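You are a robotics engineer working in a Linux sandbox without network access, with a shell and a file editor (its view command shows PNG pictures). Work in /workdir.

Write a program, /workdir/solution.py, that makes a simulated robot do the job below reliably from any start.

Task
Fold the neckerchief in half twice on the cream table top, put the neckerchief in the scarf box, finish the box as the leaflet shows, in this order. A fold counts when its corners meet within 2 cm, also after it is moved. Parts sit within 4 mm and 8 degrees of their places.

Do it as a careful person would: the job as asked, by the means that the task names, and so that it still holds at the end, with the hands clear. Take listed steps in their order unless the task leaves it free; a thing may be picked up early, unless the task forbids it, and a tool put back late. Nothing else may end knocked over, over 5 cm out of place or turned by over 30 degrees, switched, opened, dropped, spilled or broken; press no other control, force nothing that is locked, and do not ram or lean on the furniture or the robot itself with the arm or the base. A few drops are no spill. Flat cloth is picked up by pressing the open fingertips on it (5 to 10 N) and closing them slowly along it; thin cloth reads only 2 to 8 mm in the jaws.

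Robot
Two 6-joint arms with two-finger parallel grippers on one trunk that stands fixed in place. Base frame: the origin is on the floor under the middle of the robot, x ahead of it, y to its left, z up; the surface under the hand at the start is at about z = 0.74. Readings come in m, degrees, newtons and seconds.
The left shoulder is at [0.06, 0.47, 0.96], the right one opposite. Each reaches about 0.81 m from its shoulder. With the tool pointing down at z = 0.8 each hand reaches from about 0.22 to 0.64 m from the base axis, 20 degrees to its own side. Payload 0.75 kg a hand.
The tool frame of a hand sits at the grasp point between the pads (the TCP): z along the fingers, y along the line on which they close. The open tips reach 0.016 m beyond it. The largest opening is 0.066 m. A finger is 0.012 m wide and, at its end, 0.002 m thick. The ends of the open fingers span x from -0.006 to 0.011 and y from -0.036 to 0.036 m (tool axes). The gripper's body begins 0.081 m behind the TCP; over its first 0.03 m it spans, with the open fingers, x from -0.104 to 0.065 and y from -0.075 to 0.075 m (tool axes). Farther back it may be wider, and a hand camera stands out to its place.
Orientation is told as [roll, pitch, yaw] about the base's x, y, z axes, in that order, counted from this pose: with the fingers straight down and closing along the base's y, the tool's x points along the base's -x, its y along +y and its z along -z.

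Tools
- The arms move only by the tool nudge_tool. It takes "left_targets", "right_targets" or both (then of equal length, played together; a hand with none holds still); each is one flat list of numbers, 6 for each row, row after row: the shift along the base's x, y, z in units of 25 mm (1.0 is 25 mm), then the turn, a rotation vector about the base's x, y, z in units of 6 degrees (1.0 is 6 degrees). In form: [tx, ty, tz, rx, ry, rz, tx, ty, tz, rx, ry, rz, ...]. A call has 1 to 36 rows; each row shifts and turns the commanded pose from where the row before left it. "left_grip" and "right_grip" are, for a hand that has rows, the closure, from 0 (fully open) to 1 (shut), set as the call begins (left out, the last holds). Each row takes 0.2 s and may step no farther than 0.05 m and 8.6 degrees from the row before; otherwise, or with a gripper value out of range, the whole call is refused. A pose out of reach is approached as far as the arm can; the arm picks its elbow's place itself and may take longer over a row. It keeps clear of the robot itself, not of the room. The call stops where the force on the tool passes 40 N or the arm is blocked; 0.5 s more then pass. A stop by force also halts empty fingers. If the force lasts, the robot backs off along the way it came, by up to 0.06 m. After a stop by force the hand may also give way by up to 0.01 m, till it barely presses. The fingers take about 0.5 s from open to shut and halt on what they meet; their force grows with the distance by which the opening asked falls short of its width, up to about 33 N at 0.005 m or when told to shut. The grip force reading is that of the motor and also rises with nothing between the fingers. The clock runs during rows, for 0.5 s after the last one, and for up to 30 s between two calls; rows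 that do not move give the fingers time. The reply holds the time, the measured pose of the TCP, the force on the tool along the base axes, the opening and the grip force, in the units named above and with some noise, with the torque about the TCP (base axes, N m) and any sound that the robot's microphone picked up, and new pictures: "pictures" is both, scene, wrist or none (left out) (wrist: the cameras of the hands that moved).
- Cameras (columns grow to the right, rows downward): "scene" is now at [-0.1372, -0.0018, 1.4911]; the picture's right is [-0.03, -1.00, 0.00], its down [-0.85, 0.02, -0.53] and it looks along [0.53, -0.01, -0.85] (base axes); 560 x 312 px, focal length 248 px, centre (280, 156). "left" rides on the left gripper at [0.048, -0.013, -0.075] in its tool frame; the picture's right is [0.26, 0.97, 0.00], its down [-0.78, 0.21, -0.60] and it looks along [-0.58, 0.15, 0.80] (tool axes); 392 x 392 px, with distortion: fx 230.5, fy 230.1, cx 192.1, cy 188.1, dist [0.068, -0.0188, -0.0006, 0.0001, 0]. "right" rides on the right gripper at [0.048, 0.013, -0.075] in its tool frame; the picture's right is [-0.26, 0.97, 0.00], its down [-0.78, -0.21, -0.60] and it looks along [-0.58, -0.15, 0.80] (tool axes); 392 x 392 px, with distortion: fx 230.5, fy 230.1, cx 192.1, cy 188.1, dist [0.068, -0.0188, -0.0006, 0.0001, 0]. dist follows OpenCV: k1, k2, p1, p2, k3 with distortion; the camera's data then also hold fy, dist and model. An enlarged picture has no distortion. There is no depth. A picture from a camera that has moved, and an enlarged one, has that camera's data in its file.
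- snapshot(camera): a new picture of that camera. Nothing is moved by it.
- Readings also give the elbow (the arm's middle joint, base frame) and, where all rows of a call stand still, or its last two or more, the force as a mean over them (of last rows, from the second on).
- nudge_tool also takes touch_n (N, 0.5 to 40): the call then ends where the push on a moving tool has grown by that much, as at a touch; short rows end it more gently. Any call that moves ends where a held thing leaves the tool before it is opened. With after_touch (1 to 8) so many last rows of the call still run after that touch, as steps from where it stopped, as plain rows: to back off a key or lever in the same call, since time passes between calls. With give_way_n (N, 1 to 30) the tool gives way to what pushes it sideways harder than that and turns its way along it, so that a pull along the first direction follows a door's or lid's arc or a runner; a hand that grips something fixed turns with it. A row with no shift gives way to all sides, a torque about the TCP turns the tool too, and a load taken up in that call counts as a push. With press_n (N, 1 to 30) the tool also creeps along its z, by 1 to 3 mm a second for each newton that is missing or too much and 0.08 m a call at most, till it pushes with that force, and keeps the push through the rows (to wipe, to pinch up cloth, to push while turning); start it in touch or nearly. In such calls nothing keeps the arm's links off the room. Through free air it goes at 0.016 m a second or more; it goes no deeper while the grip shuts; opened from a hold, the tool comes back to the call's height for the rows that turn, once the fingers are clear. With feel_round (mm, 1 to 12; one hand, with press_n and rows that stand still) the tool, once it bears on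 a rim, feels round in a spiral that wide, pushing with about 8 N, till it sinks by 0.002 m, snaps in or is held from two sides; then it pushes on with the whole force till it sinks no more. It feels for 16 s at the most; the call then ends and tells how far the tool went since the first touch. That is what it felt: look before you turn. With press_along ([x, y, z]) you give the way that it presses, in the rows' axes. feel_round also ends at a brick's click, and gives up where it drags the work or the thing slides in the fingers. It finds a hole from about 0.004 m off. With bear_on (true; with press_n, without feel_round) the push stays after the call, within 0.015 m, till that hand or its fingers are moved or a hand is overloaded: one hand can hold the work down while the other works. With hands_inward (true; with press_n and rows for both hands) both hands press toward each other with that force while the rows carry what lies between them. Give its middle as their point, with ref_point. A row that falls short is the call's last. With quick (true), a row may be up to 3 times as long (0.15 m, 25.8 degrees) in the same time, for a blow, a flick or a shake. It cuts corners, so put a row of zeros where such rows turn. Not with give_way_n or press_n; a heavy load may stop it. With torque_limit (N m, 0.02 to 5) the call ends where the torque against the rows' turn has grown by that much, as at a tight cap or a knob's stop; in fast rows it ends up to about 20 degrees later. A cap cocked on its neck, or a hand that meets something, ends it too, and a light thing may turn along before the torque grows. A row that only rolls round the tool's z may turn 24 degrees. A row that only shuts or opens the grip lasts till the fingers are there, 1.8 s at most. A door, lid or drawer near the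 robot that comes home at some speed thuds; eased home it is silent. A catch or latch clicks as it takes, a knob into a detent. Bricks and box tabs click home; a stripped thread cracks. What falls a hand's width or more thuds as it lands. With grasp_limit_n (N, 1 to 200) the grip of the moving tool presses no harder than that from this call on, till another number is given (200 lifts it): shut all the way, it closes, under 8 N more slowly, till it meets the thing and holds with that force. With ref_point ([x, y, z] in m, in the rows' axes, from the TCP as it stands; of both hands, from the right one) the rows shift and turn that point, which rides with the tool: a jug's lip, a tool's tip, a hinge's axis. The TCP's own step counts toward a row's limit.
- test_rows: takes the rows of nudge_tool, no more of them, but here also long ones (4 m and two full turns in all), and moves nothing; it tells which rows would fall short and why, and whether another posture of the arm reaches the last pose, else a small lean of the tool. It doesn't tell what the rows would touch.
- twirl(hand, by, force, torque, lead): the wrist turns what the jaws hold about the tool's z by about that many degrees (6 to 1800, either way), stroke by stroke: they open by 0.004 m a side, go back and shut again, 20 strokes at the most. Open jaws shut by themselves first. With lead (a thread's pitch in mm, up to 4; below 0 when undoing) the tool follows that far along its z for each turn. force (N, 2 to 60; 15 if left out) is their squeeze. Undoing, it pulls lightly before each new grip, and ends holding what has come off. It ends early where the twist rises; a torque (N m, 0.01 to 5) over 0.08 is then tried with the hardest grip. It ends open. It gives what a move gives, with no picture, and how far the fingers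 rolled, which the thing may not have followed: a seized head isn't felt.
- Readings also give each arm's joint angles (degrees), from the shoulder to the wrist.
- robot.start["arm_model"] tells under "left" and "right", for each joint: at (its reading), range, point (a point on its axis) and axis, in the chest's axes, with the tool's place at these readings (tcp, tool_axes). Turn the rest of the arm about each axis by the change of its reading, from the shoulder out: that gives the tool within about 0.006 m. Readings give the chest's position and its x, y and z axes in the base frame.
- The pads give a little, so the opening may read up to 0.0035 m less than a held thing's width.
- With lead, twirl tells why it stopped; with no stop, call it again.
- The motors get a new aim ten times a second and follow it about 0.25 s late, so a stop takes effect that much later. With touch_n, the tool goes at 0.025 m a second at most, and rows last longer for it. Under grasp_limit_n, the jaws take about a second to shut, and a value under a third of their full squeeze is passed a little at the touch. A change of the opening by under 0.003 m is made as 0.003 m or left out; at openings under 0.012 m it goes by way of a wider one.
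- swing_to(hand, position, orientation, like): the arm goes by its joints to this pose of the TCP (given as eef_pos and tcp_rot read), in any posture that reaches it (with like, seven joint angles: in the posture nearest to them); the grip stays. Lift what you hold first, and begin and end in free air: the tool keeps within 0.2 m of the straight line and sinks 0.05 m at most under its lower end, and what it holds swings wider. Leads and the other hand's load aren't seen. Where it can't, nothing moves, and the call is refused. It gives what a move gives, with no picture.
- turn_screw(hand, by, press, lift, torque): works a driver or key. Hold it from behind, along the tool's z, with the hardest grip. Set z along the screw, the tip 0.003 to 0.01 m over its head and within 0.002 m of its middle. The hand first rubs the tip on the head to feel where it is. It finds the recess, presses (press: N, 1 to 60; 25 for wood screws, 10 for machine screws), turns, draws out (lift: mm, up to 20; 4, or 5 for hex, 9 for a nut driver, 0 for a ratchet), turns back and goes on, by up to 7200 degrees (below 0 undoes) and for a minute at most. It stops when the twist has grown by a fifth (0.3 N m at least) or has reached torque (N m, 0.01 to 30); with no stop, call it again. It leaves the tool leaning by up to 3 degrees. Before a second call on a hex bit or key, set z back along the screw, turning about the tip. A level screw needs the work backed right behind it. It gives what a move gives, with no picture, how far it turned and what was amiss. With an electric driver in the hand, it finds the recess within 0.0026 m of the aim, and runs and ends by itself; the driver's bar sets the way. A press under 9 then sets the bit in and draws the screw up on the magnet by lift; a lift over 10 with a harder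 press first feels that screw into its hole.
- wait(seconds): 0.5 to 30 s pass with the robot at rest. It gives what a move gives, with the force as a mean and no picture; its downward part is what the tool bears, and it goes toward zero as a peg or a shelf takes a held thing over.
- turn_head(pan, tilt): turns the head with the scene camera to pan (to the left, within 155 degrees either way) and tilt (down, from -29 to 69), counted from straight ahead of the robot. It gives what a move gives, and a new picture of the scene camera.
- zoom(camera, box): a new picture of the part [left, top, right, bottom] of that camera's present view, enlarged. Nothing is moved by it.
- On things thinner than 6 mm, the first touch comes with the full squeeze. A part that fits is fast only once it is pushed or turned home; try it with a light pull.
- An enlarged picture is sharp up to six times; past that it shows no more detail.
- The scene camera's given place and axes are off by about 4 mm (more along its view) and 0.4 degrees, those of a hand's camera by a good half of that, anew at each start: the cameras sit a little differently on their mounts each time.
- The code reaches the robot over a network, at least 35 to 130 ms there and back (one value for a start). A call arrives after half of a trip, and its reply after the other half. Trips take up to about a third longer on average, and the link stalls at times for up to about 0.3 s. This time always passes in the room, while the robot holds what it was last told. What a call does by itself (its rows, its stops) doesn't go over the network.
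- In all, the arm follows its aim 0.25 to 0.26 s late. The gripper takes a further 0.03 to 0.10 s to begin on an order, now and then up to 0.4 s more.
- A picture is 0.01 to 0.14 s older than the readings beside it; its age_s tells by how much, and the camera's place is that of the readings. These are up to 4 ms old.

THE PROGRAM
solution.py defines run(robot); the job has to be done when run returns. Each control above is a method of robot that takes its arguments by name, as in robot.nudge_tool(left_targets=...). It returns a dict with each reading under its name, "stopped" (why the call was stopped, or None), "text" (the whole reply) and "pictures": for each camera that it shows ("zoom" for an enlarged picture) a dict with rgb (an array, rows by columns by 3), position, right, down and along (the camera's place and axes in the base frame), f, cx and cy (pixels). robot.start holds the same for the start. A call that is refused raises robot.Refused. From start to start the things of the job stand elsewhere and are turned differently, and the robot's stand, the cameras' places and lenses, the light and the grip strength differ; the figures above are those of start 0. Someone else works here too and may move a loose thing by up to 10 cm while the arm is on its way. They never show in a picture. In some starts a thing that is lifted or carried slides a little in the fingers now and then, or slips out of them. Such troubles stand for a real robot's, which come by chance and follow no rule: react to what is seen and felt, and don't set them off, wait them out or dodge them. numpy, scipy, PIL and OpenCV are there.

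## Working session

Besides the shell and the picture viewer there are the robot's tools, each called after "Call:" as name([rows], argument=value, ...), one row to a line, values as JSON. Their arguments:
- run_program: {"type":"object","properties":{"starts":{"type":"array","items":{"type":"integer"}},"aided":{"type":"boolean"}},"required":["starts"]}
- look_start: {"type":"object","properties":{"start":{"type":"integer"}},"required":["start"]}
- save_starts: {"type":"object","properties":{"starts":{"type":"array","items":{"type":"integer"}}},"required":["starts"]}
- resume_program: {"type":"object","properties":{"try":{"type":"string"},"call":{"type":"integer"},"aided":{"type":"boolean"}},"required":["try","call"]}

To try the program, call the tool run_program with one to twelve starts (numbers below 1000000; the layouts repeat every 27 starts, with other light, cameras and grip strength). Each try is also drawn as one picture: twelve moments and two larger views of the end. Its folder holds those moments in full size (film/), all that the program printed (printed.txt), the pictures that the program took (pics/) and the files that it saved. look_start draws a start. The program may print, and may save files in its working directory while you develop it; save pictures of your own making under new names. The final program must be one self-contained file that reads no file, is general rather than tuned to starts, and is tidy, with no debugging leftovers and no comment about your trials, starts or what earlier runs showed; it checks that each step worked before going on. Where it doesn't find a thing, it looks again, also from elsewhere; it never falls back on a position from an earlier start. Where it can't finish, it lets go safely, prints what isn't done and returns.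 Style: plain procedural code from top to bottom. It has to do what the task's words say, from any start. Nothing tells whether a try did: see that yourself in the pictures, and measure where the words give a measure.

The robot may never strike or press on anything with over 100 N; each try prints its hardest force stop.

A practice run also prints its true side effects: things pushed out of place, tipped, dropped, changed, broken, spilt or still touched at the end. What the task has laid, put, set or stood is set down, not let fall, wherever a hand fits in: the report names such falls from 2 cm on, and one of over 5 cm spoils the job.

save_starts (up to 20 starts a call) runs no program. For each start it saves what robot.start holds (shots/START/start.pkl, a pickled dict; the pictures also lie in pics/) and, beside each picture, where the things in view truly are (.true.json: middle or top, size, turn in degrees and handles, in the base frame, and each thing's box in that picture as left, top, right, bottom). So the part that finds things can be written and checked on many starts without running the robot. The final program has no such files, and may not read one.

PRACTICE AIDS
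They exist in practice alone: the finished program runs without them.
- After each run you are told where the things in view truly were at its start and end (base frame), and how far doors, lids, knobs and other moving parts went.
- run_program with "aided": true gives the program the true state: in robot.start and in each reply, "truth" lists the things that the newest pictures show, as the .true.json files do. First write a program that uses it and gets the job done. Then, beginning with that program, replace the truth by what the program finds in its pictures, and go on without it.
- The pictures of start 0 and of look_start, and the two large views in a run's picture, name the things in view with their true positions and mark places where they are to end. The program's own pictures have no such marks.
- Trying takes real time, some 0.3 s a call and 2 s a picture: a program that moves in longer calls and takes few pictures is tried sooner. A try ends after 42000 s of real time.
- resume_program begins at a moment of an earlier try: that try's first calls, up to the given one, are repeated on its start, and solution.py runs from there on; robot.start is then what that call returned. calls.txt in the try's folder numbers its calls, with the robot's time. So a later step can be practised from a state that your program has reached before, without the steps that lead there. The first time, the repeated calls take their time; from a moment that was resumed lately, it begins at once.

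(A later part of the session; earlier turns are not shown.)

```bash
cd /workdir && cat dev/p7b_fold.py
```

```text
# ---------------------------------------------------------------- folding

MIDDLE_HOLD = np.array([CLOTH / 2, 0.014])
MIDDLE_PATCHES = [patch((CLOTH / 2 - half, CLOTH / 2 + half), (0.006, depth)) for half, depth in ((0.06, 0.15), (0.09, 0.18), (0.045, 0.21))]


def ahead():
    """How much farther off than usual the table begins."""
    return max(W["near"] - 0.222, 0.0)


def edge_middle(plan, edge):
    """The sheet at the middle of an edge, set along it by the dots and by the stripe's length from the corners."""
    sheet, stripe = edge[3, 0], 0.0172
    middle = on_sheet(sheet, (CLOTH / 2, stripe))
    fits = [fit_print(plan, sheet, uv) for uv in MIDDLE_PATCHES]
    shifts = [0.0] + [(on_sheet(fit, (CLOTH / 2, stripe)) - middle) @ sheet[1] for fit, miss in fits if miss < 0.15]
    for first, way in ((0, 1), (6, -1)):
        if all((i, 0) in edge for i in range(first, 3, way)):
            points = [on_sheet(edge[i, 0], (NODES[i] - way * (NODES[0] - stripe) * (i == first), stripe)) for i in range(first, 3 + way, way)]
            shifts.append(way * (CLOTH / 2 - stripe - sum(map(dist, points, points[1:]))))
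    note("middle", np.array(shifts) * 1000)
    return np.vstack([sheet[0] + np.median(shifts) * sheet[1], sheet[1:]])


def pinch_pair(plan, spots):
    """Both hands pinch their spots (xy, yaw, lean), after a close look."""
    hover(spots)
    seen = {hand: close_look(hand, plan, spot[0]) for hand, spot in spots.items()}
    return all(xy is not None for xy in seen.values()) and pinch({hand: (seen[hand], *spots[hand][1:]) for hand in spots})


def middle_spots(plan, edges):
    """Pinches (xy, yaw, lean) for both hands at the middles of two opposite edges; None if there are none."""
    choices = []
    for pair in zip(edges, edges[2:] + edges[:2]):
        if all((3, 0) in edge for edge in pair) and pair[0][3, 0][2] @ heading(-90) > 0.6:
            sheets = {hand: edge_middle(plan, edge) for hand, edge in zip(HANDS, pair)}
            spots, total = {}, 0
            for hand, sheet in sheets.items():
                xy = on_sheet(sheet, MIDDLE_HOLD)
                cost, yaw, lean = pinch_choice(hand, xy, sheet[1], bearing(sheet[2]))
                spots[hand], total = (xy, yaw, lean), total + cost
            choices.append((total, spots))
    cost, spots = min(choices, key=lambda choice: choice[0], default=(np.inf, None))
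    return spots if cost < 4 else None


def bar_poses(grips, x, y, height, line, rolls, toes=(0, 0)):
    """The hands' poses at the ends of a fold that runs from the right hand to the left one in the direction `line`.

    grips: each hand's distance from the fold's middle and its yaw from `line`.
    rolls: the hands' turns about the fold; toes: their leans toward its middle.
    """
    poses = {}
    for hand, roll, toe in zip(HANDS, np.broadcast_to(rolls, 2), toes):
        half, yaw = grips[hand]
        point = above(np.array([x, y]) + SIDE[hand] * half * heading(line), height)
        R = turn(np.append(-np.radians(roll) * heading(line), 0)) @ tool_pose(point, line + yaw, -SIDE[hand] * toe, line)[:3, :3]
        poses[hand] = frame(point - TIP * R[:, 2], R)
    return poses


def fold_pose(xy, height, line, roll, toe):
    """The right hand's pose on a fold that it holds alone."""
    return bar_poses(dict.fromkeys(HANDS, (0.0, 180)), *xy, height, line, roll, (0, toe))["right"]


def carry_bar(grips, path, step=0.03, **options):
    """Takes the fold through (x, y, height, line, rolls, toes); tells whether it has got there and is still held."""
    poses = [bar_poses(grips, *point) for point in path]
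    glide({hand: [both[hand] for both in poses] for hand in HANDS}, step, **options)
    note("bar", [((pose(hand) - poses[-1][hand])[:3, 3] * 1000).round() for hand in HANDS], [opening(hand) for hand in HANDS])
    return holds_cloth(*HANDS) and all(gap(pose(hand), poses[-1][hand])[0] < 0.04 for hand in HANDS)


def lay_bar(grips, path, tag):
    """Lets the cloth hang still at the path's first point, then lays it down briskly, so that its hems do not tuck under."""
    if not carry_bar(grips, path[:1], rest=8):
        return False
    oc("hang" + tag)
    mark("hang" + tag)
    return carry_bar(grips, path[1:], 0.125, quick=True, rest=1)


def leave_fold(*hands):
    still(hands, 3, dict.fromkeys(hands, 0.02))
    glide({hand: [shifted(pose(hand), -0.03 * pose(hand)[:3, 2]), shifted(pose(hand), -0.05 * pose(hand)[:3, 2] + 0.04 * UP)]
           for hand in hands}, step=0.012)


FIRST_LAY = [(0.59, 0.185, 95), (0.51, 0.165, 100), (0.435, 0.13, 95), (0.393, 0.09, 78), (0.373, 0.055, 60), (0.361, 0.03, 46),
             (0.355, 0.016, 36)]


def first_fold(plan, spots):
    """Lifts the cloth by the middles of two edges, so that it hangs double, and lays it down toward the robot."""
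    if not pinch_pair(plan, spots):
        return False
    left, right = (spots[hand][0] for hand in HANDS)
    middle, line = (left + right) / 2, wrap(bearing(left - right) - 90) + 90
    grips = {hand: (0.182, 180 * round((yaw - line) / 180)) for hand, (_, yaw, _) in spots.items()}
    out, y = ahead(), W["fold line"]
    lay = [(x + out, y, height, 90, roll, (-5, -5)) for x, height, roll in FIRST_LAY]
    if not carry_bar(grips, [(*middle, 0.12, line, 0), (*middle, 0.24, line, 10), (0.48 + out, y, 0.25, 90, 24), (0.55 + out, y, 0.24, 90, 70), lay[0]]):
        return False
    if not lay_bar(grips, lay, "A"):
        return False
    carry_bar(grips, [(0.32 + out, y, 0.014, 90, 18), (0.262 + out, y, 0.014, 90, 0)], 0.015)
    meet("laidA")
    leave_fold(*HANDS)
    return True


def cloth_ends(plan, start, way):
    """How far the cloth goes on from a point in this way."""
    filled = cloth_outline(plan)[1].astype(np.float32)
    steps = np.arange(0, 0.25, 0.001)
    inside = map_coordinates(filled, ((start + steps[:, None] * unit(way) - plan["low"]) / plan["cell"]).T, order=1)
    return float(steps[np.argmax(np.r_[inside[:-1], 0] < 0.5)])


def edge_step(plan, xy, way):
    """How far from xy, in this way, the upper layer ends (told by its stripe), the lowest one, and the fingers begin."""
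    steps = np.arange(-0.035, 0.03, 0.0005)
    points = xy + steps[:, None, None] * way + np.linspace(-0.03, 0.03, 61)[:, None] * [-way[1], way[0]]
    ink, red, dark = (map_coordinates(plan[part].astype(np.float32), np.moveaxis((points - plan["low"]) / plan["cell"], -1, 0), order=1)
                      for part in ("ink", "red", "dark"))
    white = np.clip(ink[:, 18:-18].mean(1) - 0.3, 0, 1) * (abs(steps + 0.0172) < 0.009)
    last = steps[red[:, 18:-18].mean(1) > 0.5].max(initial=steps[0])
    dark = cv2.connectedComponents((dark > 0.3).astype(np.uint8))[1]
    dark = (dark > 0) & np.isin(dark, dark[-20:])
    fingers = [steps[side.any(1)].min(initial=steps[-1]) for side in np.array_split(dark, 2, 1)]
    return float(white @ steps / max(white.sum(), 1e-6)) + 0.0172, float(last), float(np.mean(fingers))


def pinch_step(plan, xy, out):
    """The right hand pinches both layers at their open edge. On two free layers it would take only the upper one.

    So the leaning tips stand on the strip by which the lower layer juts out, and its ridge lifts the upper one into the pads.
    """
    yaw, aim = bearing(out), 0.009
    lean = next((lean for lean in (30, 34, 38) if reaches("right", tool_pose(above(xy + out * 0.02, 0.0), yaw, lean))), 42)
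    hover({"right": (xy, yaw, lean)})
    xy = close_look("right", plan, xy)
    for _ in range(4 * (xy is not None)):
        press_on({"right": (xy + out * aim, yaw, lean)}, 0.005)
        view = hand_view("right")
        top, low, fingers = edge_step(cloth_plan(view, xy - 0.06, xy + 0.06, cell=0.001), xy, out)
        miss = fingers - min((top + low) / 2 - 0.001, top + 0.003)
        dump("step", (view, xy, out))
        note("step", np.array([top, low, fingers, miss]) * 1000)
        if low - top < 0.003:
            break
        if abs(miss) < 0.0018:
            gather(["right"])
            return holds_cloth("right")
        aim -= np.clip(miss, -0.008, 0.008)
    return False


# Way still to go, height, rolls and toes.
SECOND_LAY = [(0.235, 0.195, 78, (12, 15)), (0.155, 0.17, 82, (12, 15)), (0.08, 0.13, 78, (14, 15)), (0.038, 0.09, (56, 70), (14, 15)),
              (0.018, 0.055, (34, 62), (12, 13)), (0.006, 0.03, (16, 56), (10, 11)), (0.0, 0.018, (6, 50), (10, 10))]


def second_lay(y):
    """The way of a fold that runs away from the robot at y: it is turned aslant, where both hands can roll back, and laid."""
    *end, line = (np.interp(y, (-0.075, -0.045, 0.047), values)
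                  for values in ((0.39, 0.387, 0.355), (-0.08, -0.045, 0.025), (123, 130, 137)))
    return [(*(end + way * heading(line - 90)), height, line, rolls, toes) for way, height, rolls, toes in SECOND_LAY]


def second_fold(plan, rim, spine, out):
    """Lifts the doubled cloth by the middles of its open edge and of its fold, and lays it down again."""
    if not pinch_step(plan, rim, out):
        return False
    yaw, aside = bearing(out), 41 + 250 * rim[1]
    glide({"right": [fold_pose(tips("right")[:2], 0.016, yaw + 180, aside, 8)]}, step=0.01, rest=1)
    xy = spine + out * 0.011
    lean = next((lean for lean in (0, 4) if reaches("left", tool_pose(above(xy, 0.0), yaw, lean))), 8)
    hover({"left": (xy, yaw, lean)}, 0.1)
    seen = close_look("left", plan, xy)
    press_on({"left": (xy if seen is None else seen, yaw, lean)}, 0.002)
    length = dist(tips("left")[:2], tips("right")[:2])
    gather(["left"])
    note("length", length)
    mark("heldB")
    if not holds_cloth(*HANDS):
        return False
    grips = dict.fromkeys(HANDS, (length / 2, 180))
    middle, lay = (tips("left") + tips("right"))[:2] / 2, second_lay(W["fold line"])
    if not carry_bar(grips, [(*middle, 0.06, yaw + 180, (0, aside), (lean, 8)), (*(middle + [0.005, 0.01]), 0.13, 180, (-5, aside + 10), (4, 8)),
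                             (*(middle + [0.02, 0.025]), 0.22, 170, (0, aside + 20), (5, 10)),
                             (*lay[1][:2], 0.23, lay[0][3] + 5, (40, 68), (10, 15)), (*lay[0][:2], 0.22, *lay[0][3:]), lay[0]]):
        return False
    if not lay_bar(grips, lay, "B"):
        return False
    meet("laidB")
    mark("laidB")
    leave_square()
    return True


def leave_square():
    """Lets go of the square, drawn round a little so that its closed corner lies well clear of the robot."""
    leave_fold("left")
    *_, line, (_, roll), (_, toe) = second_lay(W["fold line"])[-1]
    glide({"right": [fold_pose(tips("right")[:2] + 0.07 * heading(line - 145), 0.016, line + 18, roll - 14, toe)]}, step=0.012)
    leave_fold("right")


SCOOP_SPAN = 0.034


def scoop_pose(xy, way, lean):
    """The pose in which the lower fingertip stands on the table at xy and points this way."""
    T = tool_pose(above(xy, 0.0), way + 90, lean, way)
    return shifted(T, (SCOOP_SPAN / 2 + 0.002) * T[:3, 1] * np.sign(T[2, 1]) + 0.002 * UP)


def scoop(target, inward):
    """The right hand slides one finger under the cloth as far as `target`, about in the direction `inward`, and shuts."""
    blocks = blocks_but("cloth")
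    for lean, way in ((lean, inward + by) for lean in (45, 35) for by in (0, -10, 10, -20, 20, -30, 30, -40)):
        over = tool_pose(above(target - 0.02 * heading(way), 0.1), way + 90, 20, way)
        start, end = scoop_pose(target - 0.044 * heading(way), way, lean), scoop_pose(target, way, lean)
        if (outward("right", target) - way > 20 and clearance(gripper_points(start, SCOOP_SPAN), blocks) > 0.018
                and reaches("right", over) and reaches("right", over, shifted(start, UP * 0.06), start, end, margin=-0.1)):
            break
    else:
        raise Trouble("the folded neckerchief cannot be reached")
    swing({"right": over}, grips={"right": SCOOP_SPAN})
    come_down({"right": start}, SCOOP_SPAN)
    still(["right"], 6, press_n=3, press_along=[0, 0, -1])
    note("scoop", target, inward, way, lean, (pose("right") - start)[:3, 3] * 1000)
    peek("scoop", ["right"])
    step = np.r_[(end - pose("right"))[:2, 3] / 16, 0, 0, 0, 0]
    nudge({"right": [step] * 16 + [np.zeros(6)] * 2}, press_n=3, press_along=[0, 0, -1])
    note("slid", (pose("right") - end)[:3, 3] * 1000)
    peek("slid", ["right"])
    still(["right"], 10, {"right": 0}, press_n=3, press_along=[0, 0, -1], grasp_limit_n=8)
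    note("scooped", opening("right"))
    lift(["right"], 0.02)
    note("raised", opening("right"))
    return holds_cloth("right")


TRAIL = 0.14                                # the square swings round behind the hand like a trailer of this length
BOX_WAY = [(0.04, 0.08), (0.04, 0.045), (-0.055, -0.051)]       # this and the next are in the box's frame
COMPARTMENT, COMPARTMENT_HALF, BOX_FLOOR = np.array([-0.029, 0.0]), 0.123, 0.004


def overhang(plan, corner, way, across):
    """How far lower layers jut out in this way at a corner of the upper one."""
    outline = plan["low"] + cloth_outline(plan)[0] * plan["cell"] - corner
    outline = outline[(abs(outline @ unit(across)) < 0.03) & (outline @ unit(way) > -0.03)]
    return float(np.percentile(outline @ unit(way), 90)) if len(outline) else np.inf


def share_covered(plan):
    return cloth_outline(plan)[1].sum() * (plan["cell"] / CLOTH) ** 2


def square_in_box():
    """Of a cloth that lies well folded at the box: the shift that would centre it, and its turn from the walls. Otherwise None."""
    view = look_at(carton_corners("box", W["box"]), 0.02)
    plan = cloth_plan(view, W["box"][:2] - [0.2, 0.2], W["box"][:2] + [0.16, 0.22], BOX_FLOOR + 0.003)
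    dump("boxed", view)
    sheets = flat_part(plan, [sheet for sheet, _ in find_corners(plan, 0.5)])
    if (0, 0) not in sheets or len(sheets) < 3 or share_covered(plan) > 0.32:
        return None
    corner, u, v = sheets[0, 0]
    juts = overhang(plan, corner, -u, v), overhang(plan, corner, -v, u)
    sheet = sheets.get((1, 1), sheets[0, 0])
    shift = apply(flat_frame(W["box"]), [*COMPARTMENT, 0])[:2] - on_sheet(sheet, (CLOTH / 4, CLOTH / 4))
    turned = wrap(bearing(sheet[1] + sheet[2]) - 45 - W["box"][2], 90)
    note("IN BOX", np.array(juts) * 1000, len(sheets), share_covered(plan), shift * 1000, turned)
    return (shift, turned) if max(juts) < 0.018 else None


def draw_into_box(trailing):
    """The right hand draws the square, whose middle lies in the direction `trailing` from it, over the box's wall.

    It never pushes the cloth, and the last stretch, across the compartment, turns the square in line with the walls.
    """
    box, xy = flat_frame(W["box"]), tips("right")[:2]
    twist, path = yaw_of("right") - trailing, []
    goals = apply(box, np.c_[BOX_WAY, np.zeros(len(BOX_WAY))])[:, :2]
    for goal in goals:
        while dist(xy, goal) > 0.008 and len(path) < 120:
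            turned = np.clip(wrap(bearing(xy - goal) - trailing), -75, 75)
            xy = xy - 0.01 * heading(trailing + turned)
            trailing += np.degrees(0.01 / TRAIL * np.sin(np.radians(turned)))
            to_wall = apply(np.linalg.inv(box), [*xy, 0])[1] - SHAPES["box"][0][1]
            height = min(np.interp(to_wall, (0.03, 0.13), (0.075, 0.03)), np.interp(dist(xy, goals[-1]), (0, 0.15), (0.028, 0.075)))
            yaw = np.clip(trailing + twist, *outward("right", xy) + np.array([-155, 155]))
            path.append((*xy, height, yaw))
    path = leaning_poses("right", path[1::2] + path[-1:])
    note("draw", len(path), trailing)
    for part in (path[:1], path[1:]):
        glide({"right": part}, step=0.021, rest=1)
        if not holds_cloth("right") or gap(pose("right"), part[-1])[0] > 0.03:
            return
    square = square_in_box()
    shift = 0.025 * unit(goals[-1] - goals[-2]) if square is None else square[0]
    xy = np.clip(apply(np.linalg.inv(box), [*(tips("right")[:2] + shift), 0])[:2], (-0.1, -0.098), (0.0, 0.0))
    glide({"right": [tool_pose(above(apply(box, [*xy, 0]), 0.022), yaw)]}, step=0.01, rest=1)
    still(["right"], 3, {"right": 0.02})
    lift(["right"], 0.08)
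```

```bash
cd /workdir && cat dev/p7c_job.py dev/p6_print.py dev/m_u.py dev/m_all.py
```

```text
# ---------------------------------------------------------------- the neckerchief, from the heap into the box

def edge_holds(plan, corner, corners):
    """Where the edge that begins at a flat corner can be pinched: (length from the corner, sheet)."""
    holds = [(CORNER_HOLD[0], corner)] + follow_edge(plan, corner)
    for other in corners:
        way = unit(other[0] - corner[0])
        if 0.3 < dist(other[0], corner[0]) < 0.41 and other[2] @ corner[2] > 0.5 and min(corner[1] @ way, -other[1] @ way) > 0.8:
            return holds + [(CLOTH - CORNER_HOLD[0], np.array([on_sheet(other, (CLOTH, 0)), -other[1], other[2]]))]
    return holds


def edge_pair(plan, corners):
    """Pinches (xy, yaw, lean) for both hands on one edge, as far apart as can be, with the length of edge between them
    and the way in which the cloth lies from it; None if there are none."""
    ways, best = [way for sheet in corners for way in (sheet, flipped(sheet))], (0.2, None)
    for corner in ways:
        holds = edge_holds(plan, corner, ways)
        if holds[-1][0] - holds[0][0] < best[0]:
            continue
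        pinches = {hand: [(u, xy, *pinch_choice(hand, xy, sheet[1], wrap(bearing(sheet[1]) - 90, 180)))
                          for u, sheet in holds for xy in [on_sheet(sheet, (u, CORNER_HOLD[1]))]] for hand in HANDS}
        for u, left, cost, *left_grip in pinches["left"]:
            for v, right, more, *right_grip in pinches["right"]:
                score = abs(u - v) - 0.008 * (cost + more) + 0.03 * (unit(left - right)[1] - 1)
                if score > best[0] and left[1] > right[1] and dist(left, right) > 0.19:
                    best = score, ({"left": (left, *left_grip), "right": (right, *right_grip)}, abs(u - v), corner[2])
    return best[1]


def spread_by_edge(plan, spots, length, inward):
    if pinch_pair(plan, spots):
        line = bearing(spots["left"][0] - spots["right"][0])
        yaws = {hand: 180 * round((yaw + 90 - line) / 180) for hand, (_, yaw, _) in spots.items()}
        note("edge pair", length, line, yaws)
        lay_flat(length + 0.01, yaws, inward @ heading(line - 90) > 0)


def spread_from_heap(plan, attempt):
    holds = hang_by_two_corners(plan, attempt)
    if holds is not None:
        lay_flat(CLOTH - 0.052, {hand: hold["twist"] - SIDE[hand] * 45 for hand, hold in holds.items()}, True)


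def cloth_astray():
    """Whether much of the cloth lies on the box or the lid, or away from the middle of the table."""
    cartons = np.vstack([carton_blocks(name) for name in SHAPES])
    return len(W["cloth"]) > 0 and np.mean([abs(xy[1] - cloth_middle()) > 0.3 or xy[0] > 0.7 or clearance([above(xy, 0.0)], cartons) < 0
                                            for xy in W["cloth"]]) > 0.3


def fetch_cloth(attempt):
    """Pinches the cloth where it lies, clear of the box's walls, and lifts it to the middle of the table."""
    middle, box = np.median(W["cloth"], axis=0), flat_frame(W["box"])
    hand = "right" if middle[1] < cloth_middle() else "left"
    in_box = np.abs(apply(np.linalg.inv(box), np.c_[W["cloth"], np.zeros(len(W["cloth"]))])[:, :2] - [-0.029, 0]).max(1) < 0.085
    for k in np.argsort(np.linalg.norm(W["cloth"] - middle, axis=1))[attempt % 3:]:
        xy, way = W["cloth"][k], W["box"][2] + 45 * (attempt % 4 // 2) + 90 * (attempt % 2)
        cost, yaw, lean = (0, wrap(way, 180), 0) if in_box[k] and hand == "right" else pinch_choice(hand, xy, heading(way))
        if cost < 3:
            hover({hand: (xy, yaw, lean)})
            if pinch({hand: (xy, yaw, lean)}, 0.008):
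                haul({hand: [(*xy, 0.25, yaw), (*(xy + unit(shoulder(hand)[:2] - xy) * 0.05), 0.42, yaw),
                             (0.36, cloth_middle() + SIDE[hand] * 0.1, 0.4, outward(hand, (0.36, 0)))]})
            return


def fold_point(plan, sheets, i):
    """Where the i-th line of nodes goes round the fold, and how much longer the print makes the half under it."""
    j = max(j for k, j in sheets if k == i and j < 3)
    inner = on_sheet(sheets[i, j], NODES[[i, j]])
    rest = cloth_ends(plan, inner, sheets[i, j][2])
    point = inner + unit(sheets[i, j][2]) * rest
    return point, CLOTH - NODES[j] - rest - dist(point, on_sheet(sheets[i, 0], (NODES[i], 0)))


def read_fold(plan, edges):
    """Of a cloth that is well folded once: the middles of its open edge and of its fold, and the way from the fold to
    that edge. Otherwise None."""
    for edge in edges:
        if all(node in edge for node in ((0, 0), (3, 0), (6, 0), (3, 2))) and edge[3, 0][2][0] < -0.9 and 0.45 < share_covered(plan) < 0.58:
            for i, u, side in ((0, 0, -1), (6, CLOTH, 1)):
                sheet = edge[i, 0]
                corner, out, aside = on_sheet(sheet, (u, 0)), -sheet[2], side * sheet[1]
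                step, shear, longer = overhang(plan, corner, out, aside), overhang(plan, corner, aside, out), fold_point(plan, edge, i)[1]
                note("ONCE", np.array([step, shear, longer]) * 1000)
                if not (-0.002 < step < 0.013 and shear < 0.01 and -0.005 < longer < 0.026):
                    return None
            sheet = edge_middle(plan, edge)
            return on_sheet(sheet, (CLOTH / 2, 0)), fold_point(plan, edge, 3)[0], heading(bearing(sheet[1] * np.sign(sheet[1][1])) - 90)
    return None


def read_square(plan, sheets):
    """Of a cloth that is well folded twice: its sheets, told so that v runs toward the last fold. Otherwise None."""
    if not all(node in sheets for node in ((0, 0), (0, 1), (1, 0), (1, 1))) or not 0.21 < share_covered(plan) < 0.31:
        return None
    turned = {(j, i): flipped(sheet) for (i, j), sheet in sheets.items()}
    sheets, turned = sorted((sheets, turned), key=lambda told: told[1, 1][2] @ heading(40))
    corner, u, v = sheets[0, 0]
    juts = overhang(plan, corner, -u, v), overhang(plan, corner, -v, u)
    longer = fold_point(plan, sheets, 1)[1], fold_point(plan, turned, 1)[1]
    note("TWICE", np.array([*juts, *longer]) * 1000, share_covered(plan))
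    return sheets if max(juts) < 0.013 and -0.015 < longer[0] < 0.022 and -0.014 < longer[1] < 0.026 else None


def box_square(plan, sheets, attempt):
    """Takes the square next to its closed corner, which stands a little off the table, and draws it into the box."""
    sheet = sheets.get((2, 2), sheets[1, 1])
    inner = on_sheet(sheet, (CLOTH / 2 - (0.031, 0.019, 0.049)[attempt % 3], 0.15))
    target = inner + unit(sheet[2]) * (cloth_ends(plan, inner, sheet[2]) - 0.014)
    box = locate_carton("box")[0]
    W["box"] = W["box"] if box is None else box
    if scoop(target, bearing(-sheet[1] - sheet[2])):
        draw_into_box(bearing(on_sheet(sheet, (CLOTH / 4, CLOTH / 4)) - target))


def cloth_boxed():
    """Whether the cloth lies folded in its compartment."""
    inside = [clearance([above(xy, 0.0)], carton_blocks("box")) < 0 for xy in W["cloth"]]
    square = square_in_box() if np.sum(inside) > 0.6 * len(inside) else None
    if square is None:
        return False
    meet("BOXED")
    shift, turned = square
    return CLOTH / 4 * abs(heading(turned)).sum() + abs(shift @ flat_frame(W["box"])[:2, :2]).max() < COMPARTMENT_HALF + 0.035


def next_step(attempt, done):
    """Looks at the cloth and gives what comes next for it: a function and its arguments. `done` lists the earlier steps."""
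    def fresh(step, times=2):
        return done[-times:] != [step] * times
    if cloth_astray():
        return fetch_cloth, attempt
    plan = see_cloth()
    corners = [sheet for sheet, _ in find_corners(plan, 0.4)]
    edges = by_edges(flat_part(plan, corners))
    note("NODES", len(corners), len(edges[0]))
    true_state(plan)  # DEV
    square = read_square(plan, edges[0]) if fresh(box_square, 4) else None
    if square is not None:
        return box_square, plan, square, done.count(box_square)
    fold = read_fold(plan, edges) if fresh(second_fold) else None
    if fold is not None:
        return second_fold, plan, *fold
    spots = middle_spots(plan, edges) if fresh(first_fold) and len(edges[0]) >= (40 if done[-1:] == [spread_by_edge] else 44) else None
    if spots is not None:
        return first_fold, plan, spots
    pair = edge_pair(plan, corners) if fresh(spread_by_edge, 3) else None
    if pair is not None:
        return spread_by_edge, plan, *pair
    return spread_from_heap, plan, done[-3:].count(spread_from_heap)


def fold_into_box():
    done = []
    for attempt in range(20):
        try:
            clear_the_table()
            mark("look")
            if cloth_boxed():
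                return
            step, *arguments = next_step(attempt, done)
            if W["reply"]["time_s"] > OPT["until"] or len(done) >= OPT["steps"]: break  # DEV
            done.append(step)
            note("STEP", step.__name__)
            step(*arguments)
        except (Trouble, W["robot"].Refused) as trouble:
            note("TROUBLE", trouble, where())
            unload()
        put_down()
    raise Trouble("the neckerchief is not folded and in the box")


# ---------------------------------------------------------------- reading the neckerchief's print

CLOTH = 0.39                                # length of a side
LYING = 0.002                               # height of the cloth's upper face on the table
CELL = 0.002


def ink_of_print(u, v):
    """The print at the distances u and v from two edges: 1 is white, 0 red and -1 blue."""
    inside = np.minimum(np.minimum(u, CLOTH - u), np.minimum(v, CLOTH - v))
    i, j = np.round((u - CLOTH / 2) / 0.03), np.round((v - CLOTH / 2) / 0.03)
    off = abs(u - CLOTH / 2 - 0.03 * i) + abs(v - CLOTH / 2 - 0.03 * j)
    dots = np.where((i + j) % 2, off < 0.008, 0.6 * (off < 0.0035)) * (inside > 0.06)
    return dots + (abs(inside - 0.0172) < 0.0033) - 1.0 * (abs(inside - 0.0455) < 0.0055)


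def soft_print(blur):
    """The blurred print, one cell a millimetre."""
    if ("print", blur) not in W:
        u, v = (np.mgrid[:round(CLOTH * 1000), :round(CLOTH * 1000)] + 0.5) / 1000
        W["print", blur] = cv2.GaussianBlur(ink_of_print(u, v).astype(np.float32), (0, 0), blur * 1000)
    return W["print", blur]


def cloth_plan(view, low, high, height=LYING, cell=CELL):
    """The inks that a picture shows between two corners of the table, redrawn from above."""
    fine, seen = plan_of(view, low, np.asarray(high) + 1e-6, height, cell / 2)
    red, blue, light = colour(view, fine, 0.5)
    if view["camera"] != "scene":           # the black fingers hide what is behind them
        seen &= cv2.dilate(((light < -1.1) & (red < 0.3) & (blue < 0.3)).astype(np.uint8), np.ones((5, 5))) == 0
    ink = np.clip((0.8 - red) / 0.6, 0, 1) * np.clip((0.28 - blue) / 0.08, -1, 1)
    rows, columns = np.array(ink.shape) // 2 * 2
    ink, red, seen, dark = (cv2.resize(part[:rows, :columns].astype(np.float32), (columns // 2, rows // 2), interpolation=cv2.INTER_AREA)
                            for part in (ink * seen, cloth_red(view, fine) & seen, seen, light < -0.9))
    return {"ink": ink, "red": red > 0.5, "seen": seen > 0.9, "dark": dark, "low": np.asarray(low) + cell / 4, "cell": cell}


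def plan_at(plan, points, blur):
    """The blurred ink at these points of the table, and how well they are seen."""
    if blur not in plan:
        plan[blur] = [cv2.GaussianBlur(plan[part].astype(np.float32), (0, 0), blur / plan["cell"]) for part in ("ink", "seen")]
    return [map_coordinates(part, ((points - plan["low"]) / plan["cell"]).T, order=1) for part in plan[blur]]


def print_misses(plan, sheet, uv, blur):
    """How the plan differs from the print at the cloth points uv, laid out by sheet = (corner, way of u, way of v)."""
    ink, seen = plan_at(plan, on_sheet(sheet, uv), blur)
    due = map_coordinates(soft_print(blur + 0.0003), uv.T * 1000 - 0.5, order=1, mode="nearest")
    return (ink - seen * due) / max(np.linalg.norm(seen * due), 1e-3) + (seen.mean() < 0.4) / np.sqrt(len(uv))


def on_sheet(sheet, uv):
    return sheet[0] + np.asarray(uv, float) @ sheet[1:]


def patch(u_range, v_range):
    return np.mgrid[u_range[0]:u_range[1]:0.0025, v_range[0]:v_range[1]:0.0025].reshape(2, -1).T


def fit_print(plan, sheet, uv, blurs=(0.003, 0.0015)):
    """Shifts, turns and shears the sheet till its print matches the plan at uv; gives it with what is left over."""
    middle = uv.mean(0)

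    def laid(x):
        ways = np.array([heading(x[2]) * x[4], heading(x[3]) * x[5]])
        return np.vstack([x[:2] - middle @ ways, ways])
    x = guess = np.r_[on_sheet(sheet, middle), bearing(sheet[1]), bearing(sheet[2]), 1.0, 1.0]
    for blur in blurs:
        x = least_squares(lambda x: np.r_[print_misses(plan, laid(x), uv, blur), (x - guess) * [12, 12, 0.008, 0.008, 2, 2]], x,
                          x_scale=[1e-3, 1e-3, 1.0, 1.0, 0.02, 0.02], max_nfev=12).x
    return laid(x), float((print_misses(plan, laid(x), uv, blurs[-1]) ** 2).sum())


CORNER_PATCH = patch((0.006, 0.085), (0.006, 0.085))


def find_corners(plan, limit=0.5):
    """The cloth's corners that lie flat and in sight, clearest first: (sheet, how badly the print matches)."""
    ink = cv2.GaussianBlur(plan["ink"], (0, 0), 0.002 / plan["cell"])
    reach = int(0.1 / plan["cell"])
    grid = np.stack(np.mgrid[-reach:reach + 1, -reach:reach + 1], -1) * plan["cell"]
    halves = {1: [], -1: []}
    for angle in range(0, 360, 6):
        for side, misses in halves.items():
            u, v = grid @ heading(angle), grid @ heading(angle + 90 * side)
            used = ((v > 0.005) & (v < np.minimum(u, 0.062)) & (u < 0.085)).astype(np.float32)
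            due = used * map_coordinates(soft_print(0.0023), [u * 1000, v * 1000], order=1, mode="nearest")
            misses.append(1 + (cv2.filter2D(ink * ink, -1, used) - 2 * cv2.filter2D(ink, -1, due)) / (due ** 2).sum())
    first, second = np.array(halves[1]), np.array(halves[-1])
    both = np.array([first + np.roll(second, -k, 0) + 0.02 * abs(k - 15) for k in range(12, 19)])
    best = both.min((0, 1)) / 2
    fits = []
    while best.min() < limit + 0.25 and len(fits) < 8:
        i, j = np.unravel_index(best.argmin(), best.shape)
        k, angle = np.unravel_index(both[:, :, i, j].argmin(), both.shape[:2])
        sheet = np.array([plan["low"] + plan["cell"] * np.array([i, j]), heading(6 * angle), heading(6 * (angle + 12 + k))])
        fits.append(fit_print(plan, sheet, CORNER_PATCH))
        cv2.circle(best, (int(j), int(i)), int(0.035 / plan["cell"]), 9.0, -1)
    corners = []
    for sheet, miss in sorted(fits, key=lambda fit: fit[1]):
        if miss < limit and abs(sheet[1] @ sheet[2]) < 0.42 and all(dist(sheet[0], other[0]) > 0.025 for other, _ in corners):
            corners.append((sheet, miss))
    return corners


NODES = np.linspace(0.03, CLOTH - 0.03, 7)  # the print is followed from node to node


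def node_patch(node):
    return patch(*np.clip(NODES[list(node), None] + [-0.045, 0.045], [0.006, 0.08], [CLOTH - 0.08, CLOTH - 0.006]))


def follow_print(plan, corner):
    """How the cloth lies as far as its print can be followed from a corner: a sheet for each node (i, j)."""
    sheets, waiting, tried = {}, [(0.0, (0, 0), corner)], []
    while waiting:
        waiting.sort(key=lambda entry: -entry[0])
        _, node, guess = waiting.pop()
        if node in sheets or tried.count(node) > 1:
            continue
        tried.append(node)
        sheet, miss = fit_print(plan, guess, node_patch(node), (0.004, 0.002))
        uv = NODES[list(node)]
        if miss < 0.3 and dist(on_sheet(sheet, uv), on_sheet(guess, uv)) < 0.01 and abs(sheet[1] @ sheet[2]) < 0.45:
            sheets[node] = sheet
            waiting += [(miss, (node[0] + i, node[1] + j), sheet) for i, j in ((1, 0), (0, 1), (-1, 0), (0, -1))
                        if 0 <= node[0] + i < len(NODES) and 0 <= node[1] + j < len(NODES)]
    return sheets


def flipped(sheet):
    return sheet[[0, 2, 1]]


def follow_edge(plan, sheet):
    """How the border lies as far as it can be followed from a corner along its first edge: (length, sheet)."""
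    found = [(0.04, sheet)]
    for u in np.arange(0.06, 0.33, 0.02):
        fit, miss = fit_print(plan, found[-1][1], patch((u - 0.03, u + 0.03), (0.006, 0.056)), (0.004, 0.002))
        if miss < 0.25 and dist(on_sheet(fit, (u, 0.02)), on_sheet(found[-1][1], (u, 0.02))) < 0.012:
            found.append((u, np.array([on_sheet(fit, (u, 0)) - u * unit(fit[1]), unit(fit[1]), fit[2]])))
        elif u > found[-1][0] + 0.07:
            break
    return found[1:]


def flat_part(plan, corners):
    """The largest part of the cloth that can be followed from one of its corners."""
    best = {}
    for corner in corners:
        if all(dist(on_sheet(sheet, NODES[list(node)]), corner[0]) > 0.06 for node, sheet in best.items()):
            best = max(best, follow_print(plan, corner), key=len)
    return best


def by_edges(sheets):
    """The same sheets four times, told from each edge in turn; the next edge begins where this one ends."""
    edges = [sheets]
    for _ in range(3):
        edges.append({(j, len(NODES) - 1 - i): np.array([on_sheet(sheet, (CLOTH, 0)), sheet[2], -sheet[1]])
                      for (i, j), sheet in edges[-1].items()})
    return edges


def cloth_middle():
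    """The y on which the cloth is spread: between box and lid, and as nearly ahead of the robot as can be."""
    return W["cloth middle"]


def see_cloth():
    """The plan of the table's middle, from the head camera."""
    low, high = np.array([0.2, cloth_middle() - 0.3]), np.array([0.68, cloth_middle() + 0.3])
    view = look_at([above((x, y), 0.0) for x in (low[0] + 0.02, high[0]) for y in (low[1], high[1])], 0.0)
    plan = cloth_plan(view, low, high)
    plan["view"] = view  # DEV
    return plan


def cloth_outline(plan):
    """The outline of the largest piece of cloth in the plan, as cells and as a filled mask."""
    filled = np.zeros(plan["red"].shape, np.uint8)
    closed = cv2.morphologyEx(plan["red"].astype(np.uint8), cv2.MORPH_CLOSE, cv2.getStructuringElement(cv2.MORPH_ELLIPSE, (11, 11)))
    outlines = cv2.findContours(closed, cv2.RETR_EXTERNAL, cv2.CHAIN_APPROX_NONE)[0]
    if not outlines or max(map(cv2.contourArea, outlines)) * plan["cell"] ** 2 < 0.002:
        raise Trouble("the neckerchief is not in sight")
    outline = max(outlines, key=cv2.contourArea)
    return outline[:, 0, ::-1], cv2.drawContours(filled, [outline], -1, 1, -1)


BORDER_PATCHES = [patch((CLOTH / 2 - 0.026, CLOTH / 2 + 0.026), (0.006, depth)) for depth in (0.036, 0.058)]


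def find_borders(plan):
    """The stretches of the outline that are the cloth's own edge: (sheet with u = CLOTH / 2 there, how badly the print matches)."""
    outline = plan["low"] + cloth_outline(plan)[0] * plan["cell"]
    borders = []
    for k in range(0, len(outline), 6):
        along = unit(outline[(k + 9) % len(outline)] - outline[k - 9])
        inward = heading(bearing(along) + 90)
        sheet, miss = fit_print(plan, np.array([outline[k] - CLOTH / 2 * along, along, inward]), BORDER_PATCHES[0])
        if miss < 0.55 and abs((on_sheet(sheet, (CLOTH / 2, 0)) - outline[k]) @ inward) < 0.007:
            borders.append((sheet, miss + 0.4 * min((print_misses(plan, sheet, BORDER_PATCHES[1], 0.002) ** 2).sum(), 0.8)))
    return borders
OPT.update(until=650,steps=3)
def run(robot):
    V=[]
    def stage(f,*a):
        try: f(*a); note('DONE',f.__name__,*a); return True
        except Exception as e:
            note('EXC',f.__name__,repr(e)[:200],where())
            try: put_down()
            except Exception as e: note('EXC2',repr(e)[:200],where())
    if begin(robot) and not stage(calibrate): return
    stage(fold_into_box)
    if 'MOCK' not in globals(): W['robot'].turn_head(pan=0,tilt=-25)
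OPT.update(until=950)
def run(robot):
    V=[]
    def stage(f,*a):
        try: f(*a); note('DONE',f.__name__,*a); return True
        except Exception as e:
            note('EXC',f.__name__,repr(e)[:200],where())
            try: put_down()
            except Exception as e: note('EXC2',repr(e)[:200],where())
    if begin(robot) and not stage(calibrate): return
    if stage(fold_into_box) or not cloth_astray():
        mark('gifts')
        stage(pack_gifts)
        park(*HANDS); V.append(look_at(carton_corners('box',W['box']),.02)); meet('END'); mark('lid')
        stage(close_box); park(*HANDS)
    dump('x',V)
```

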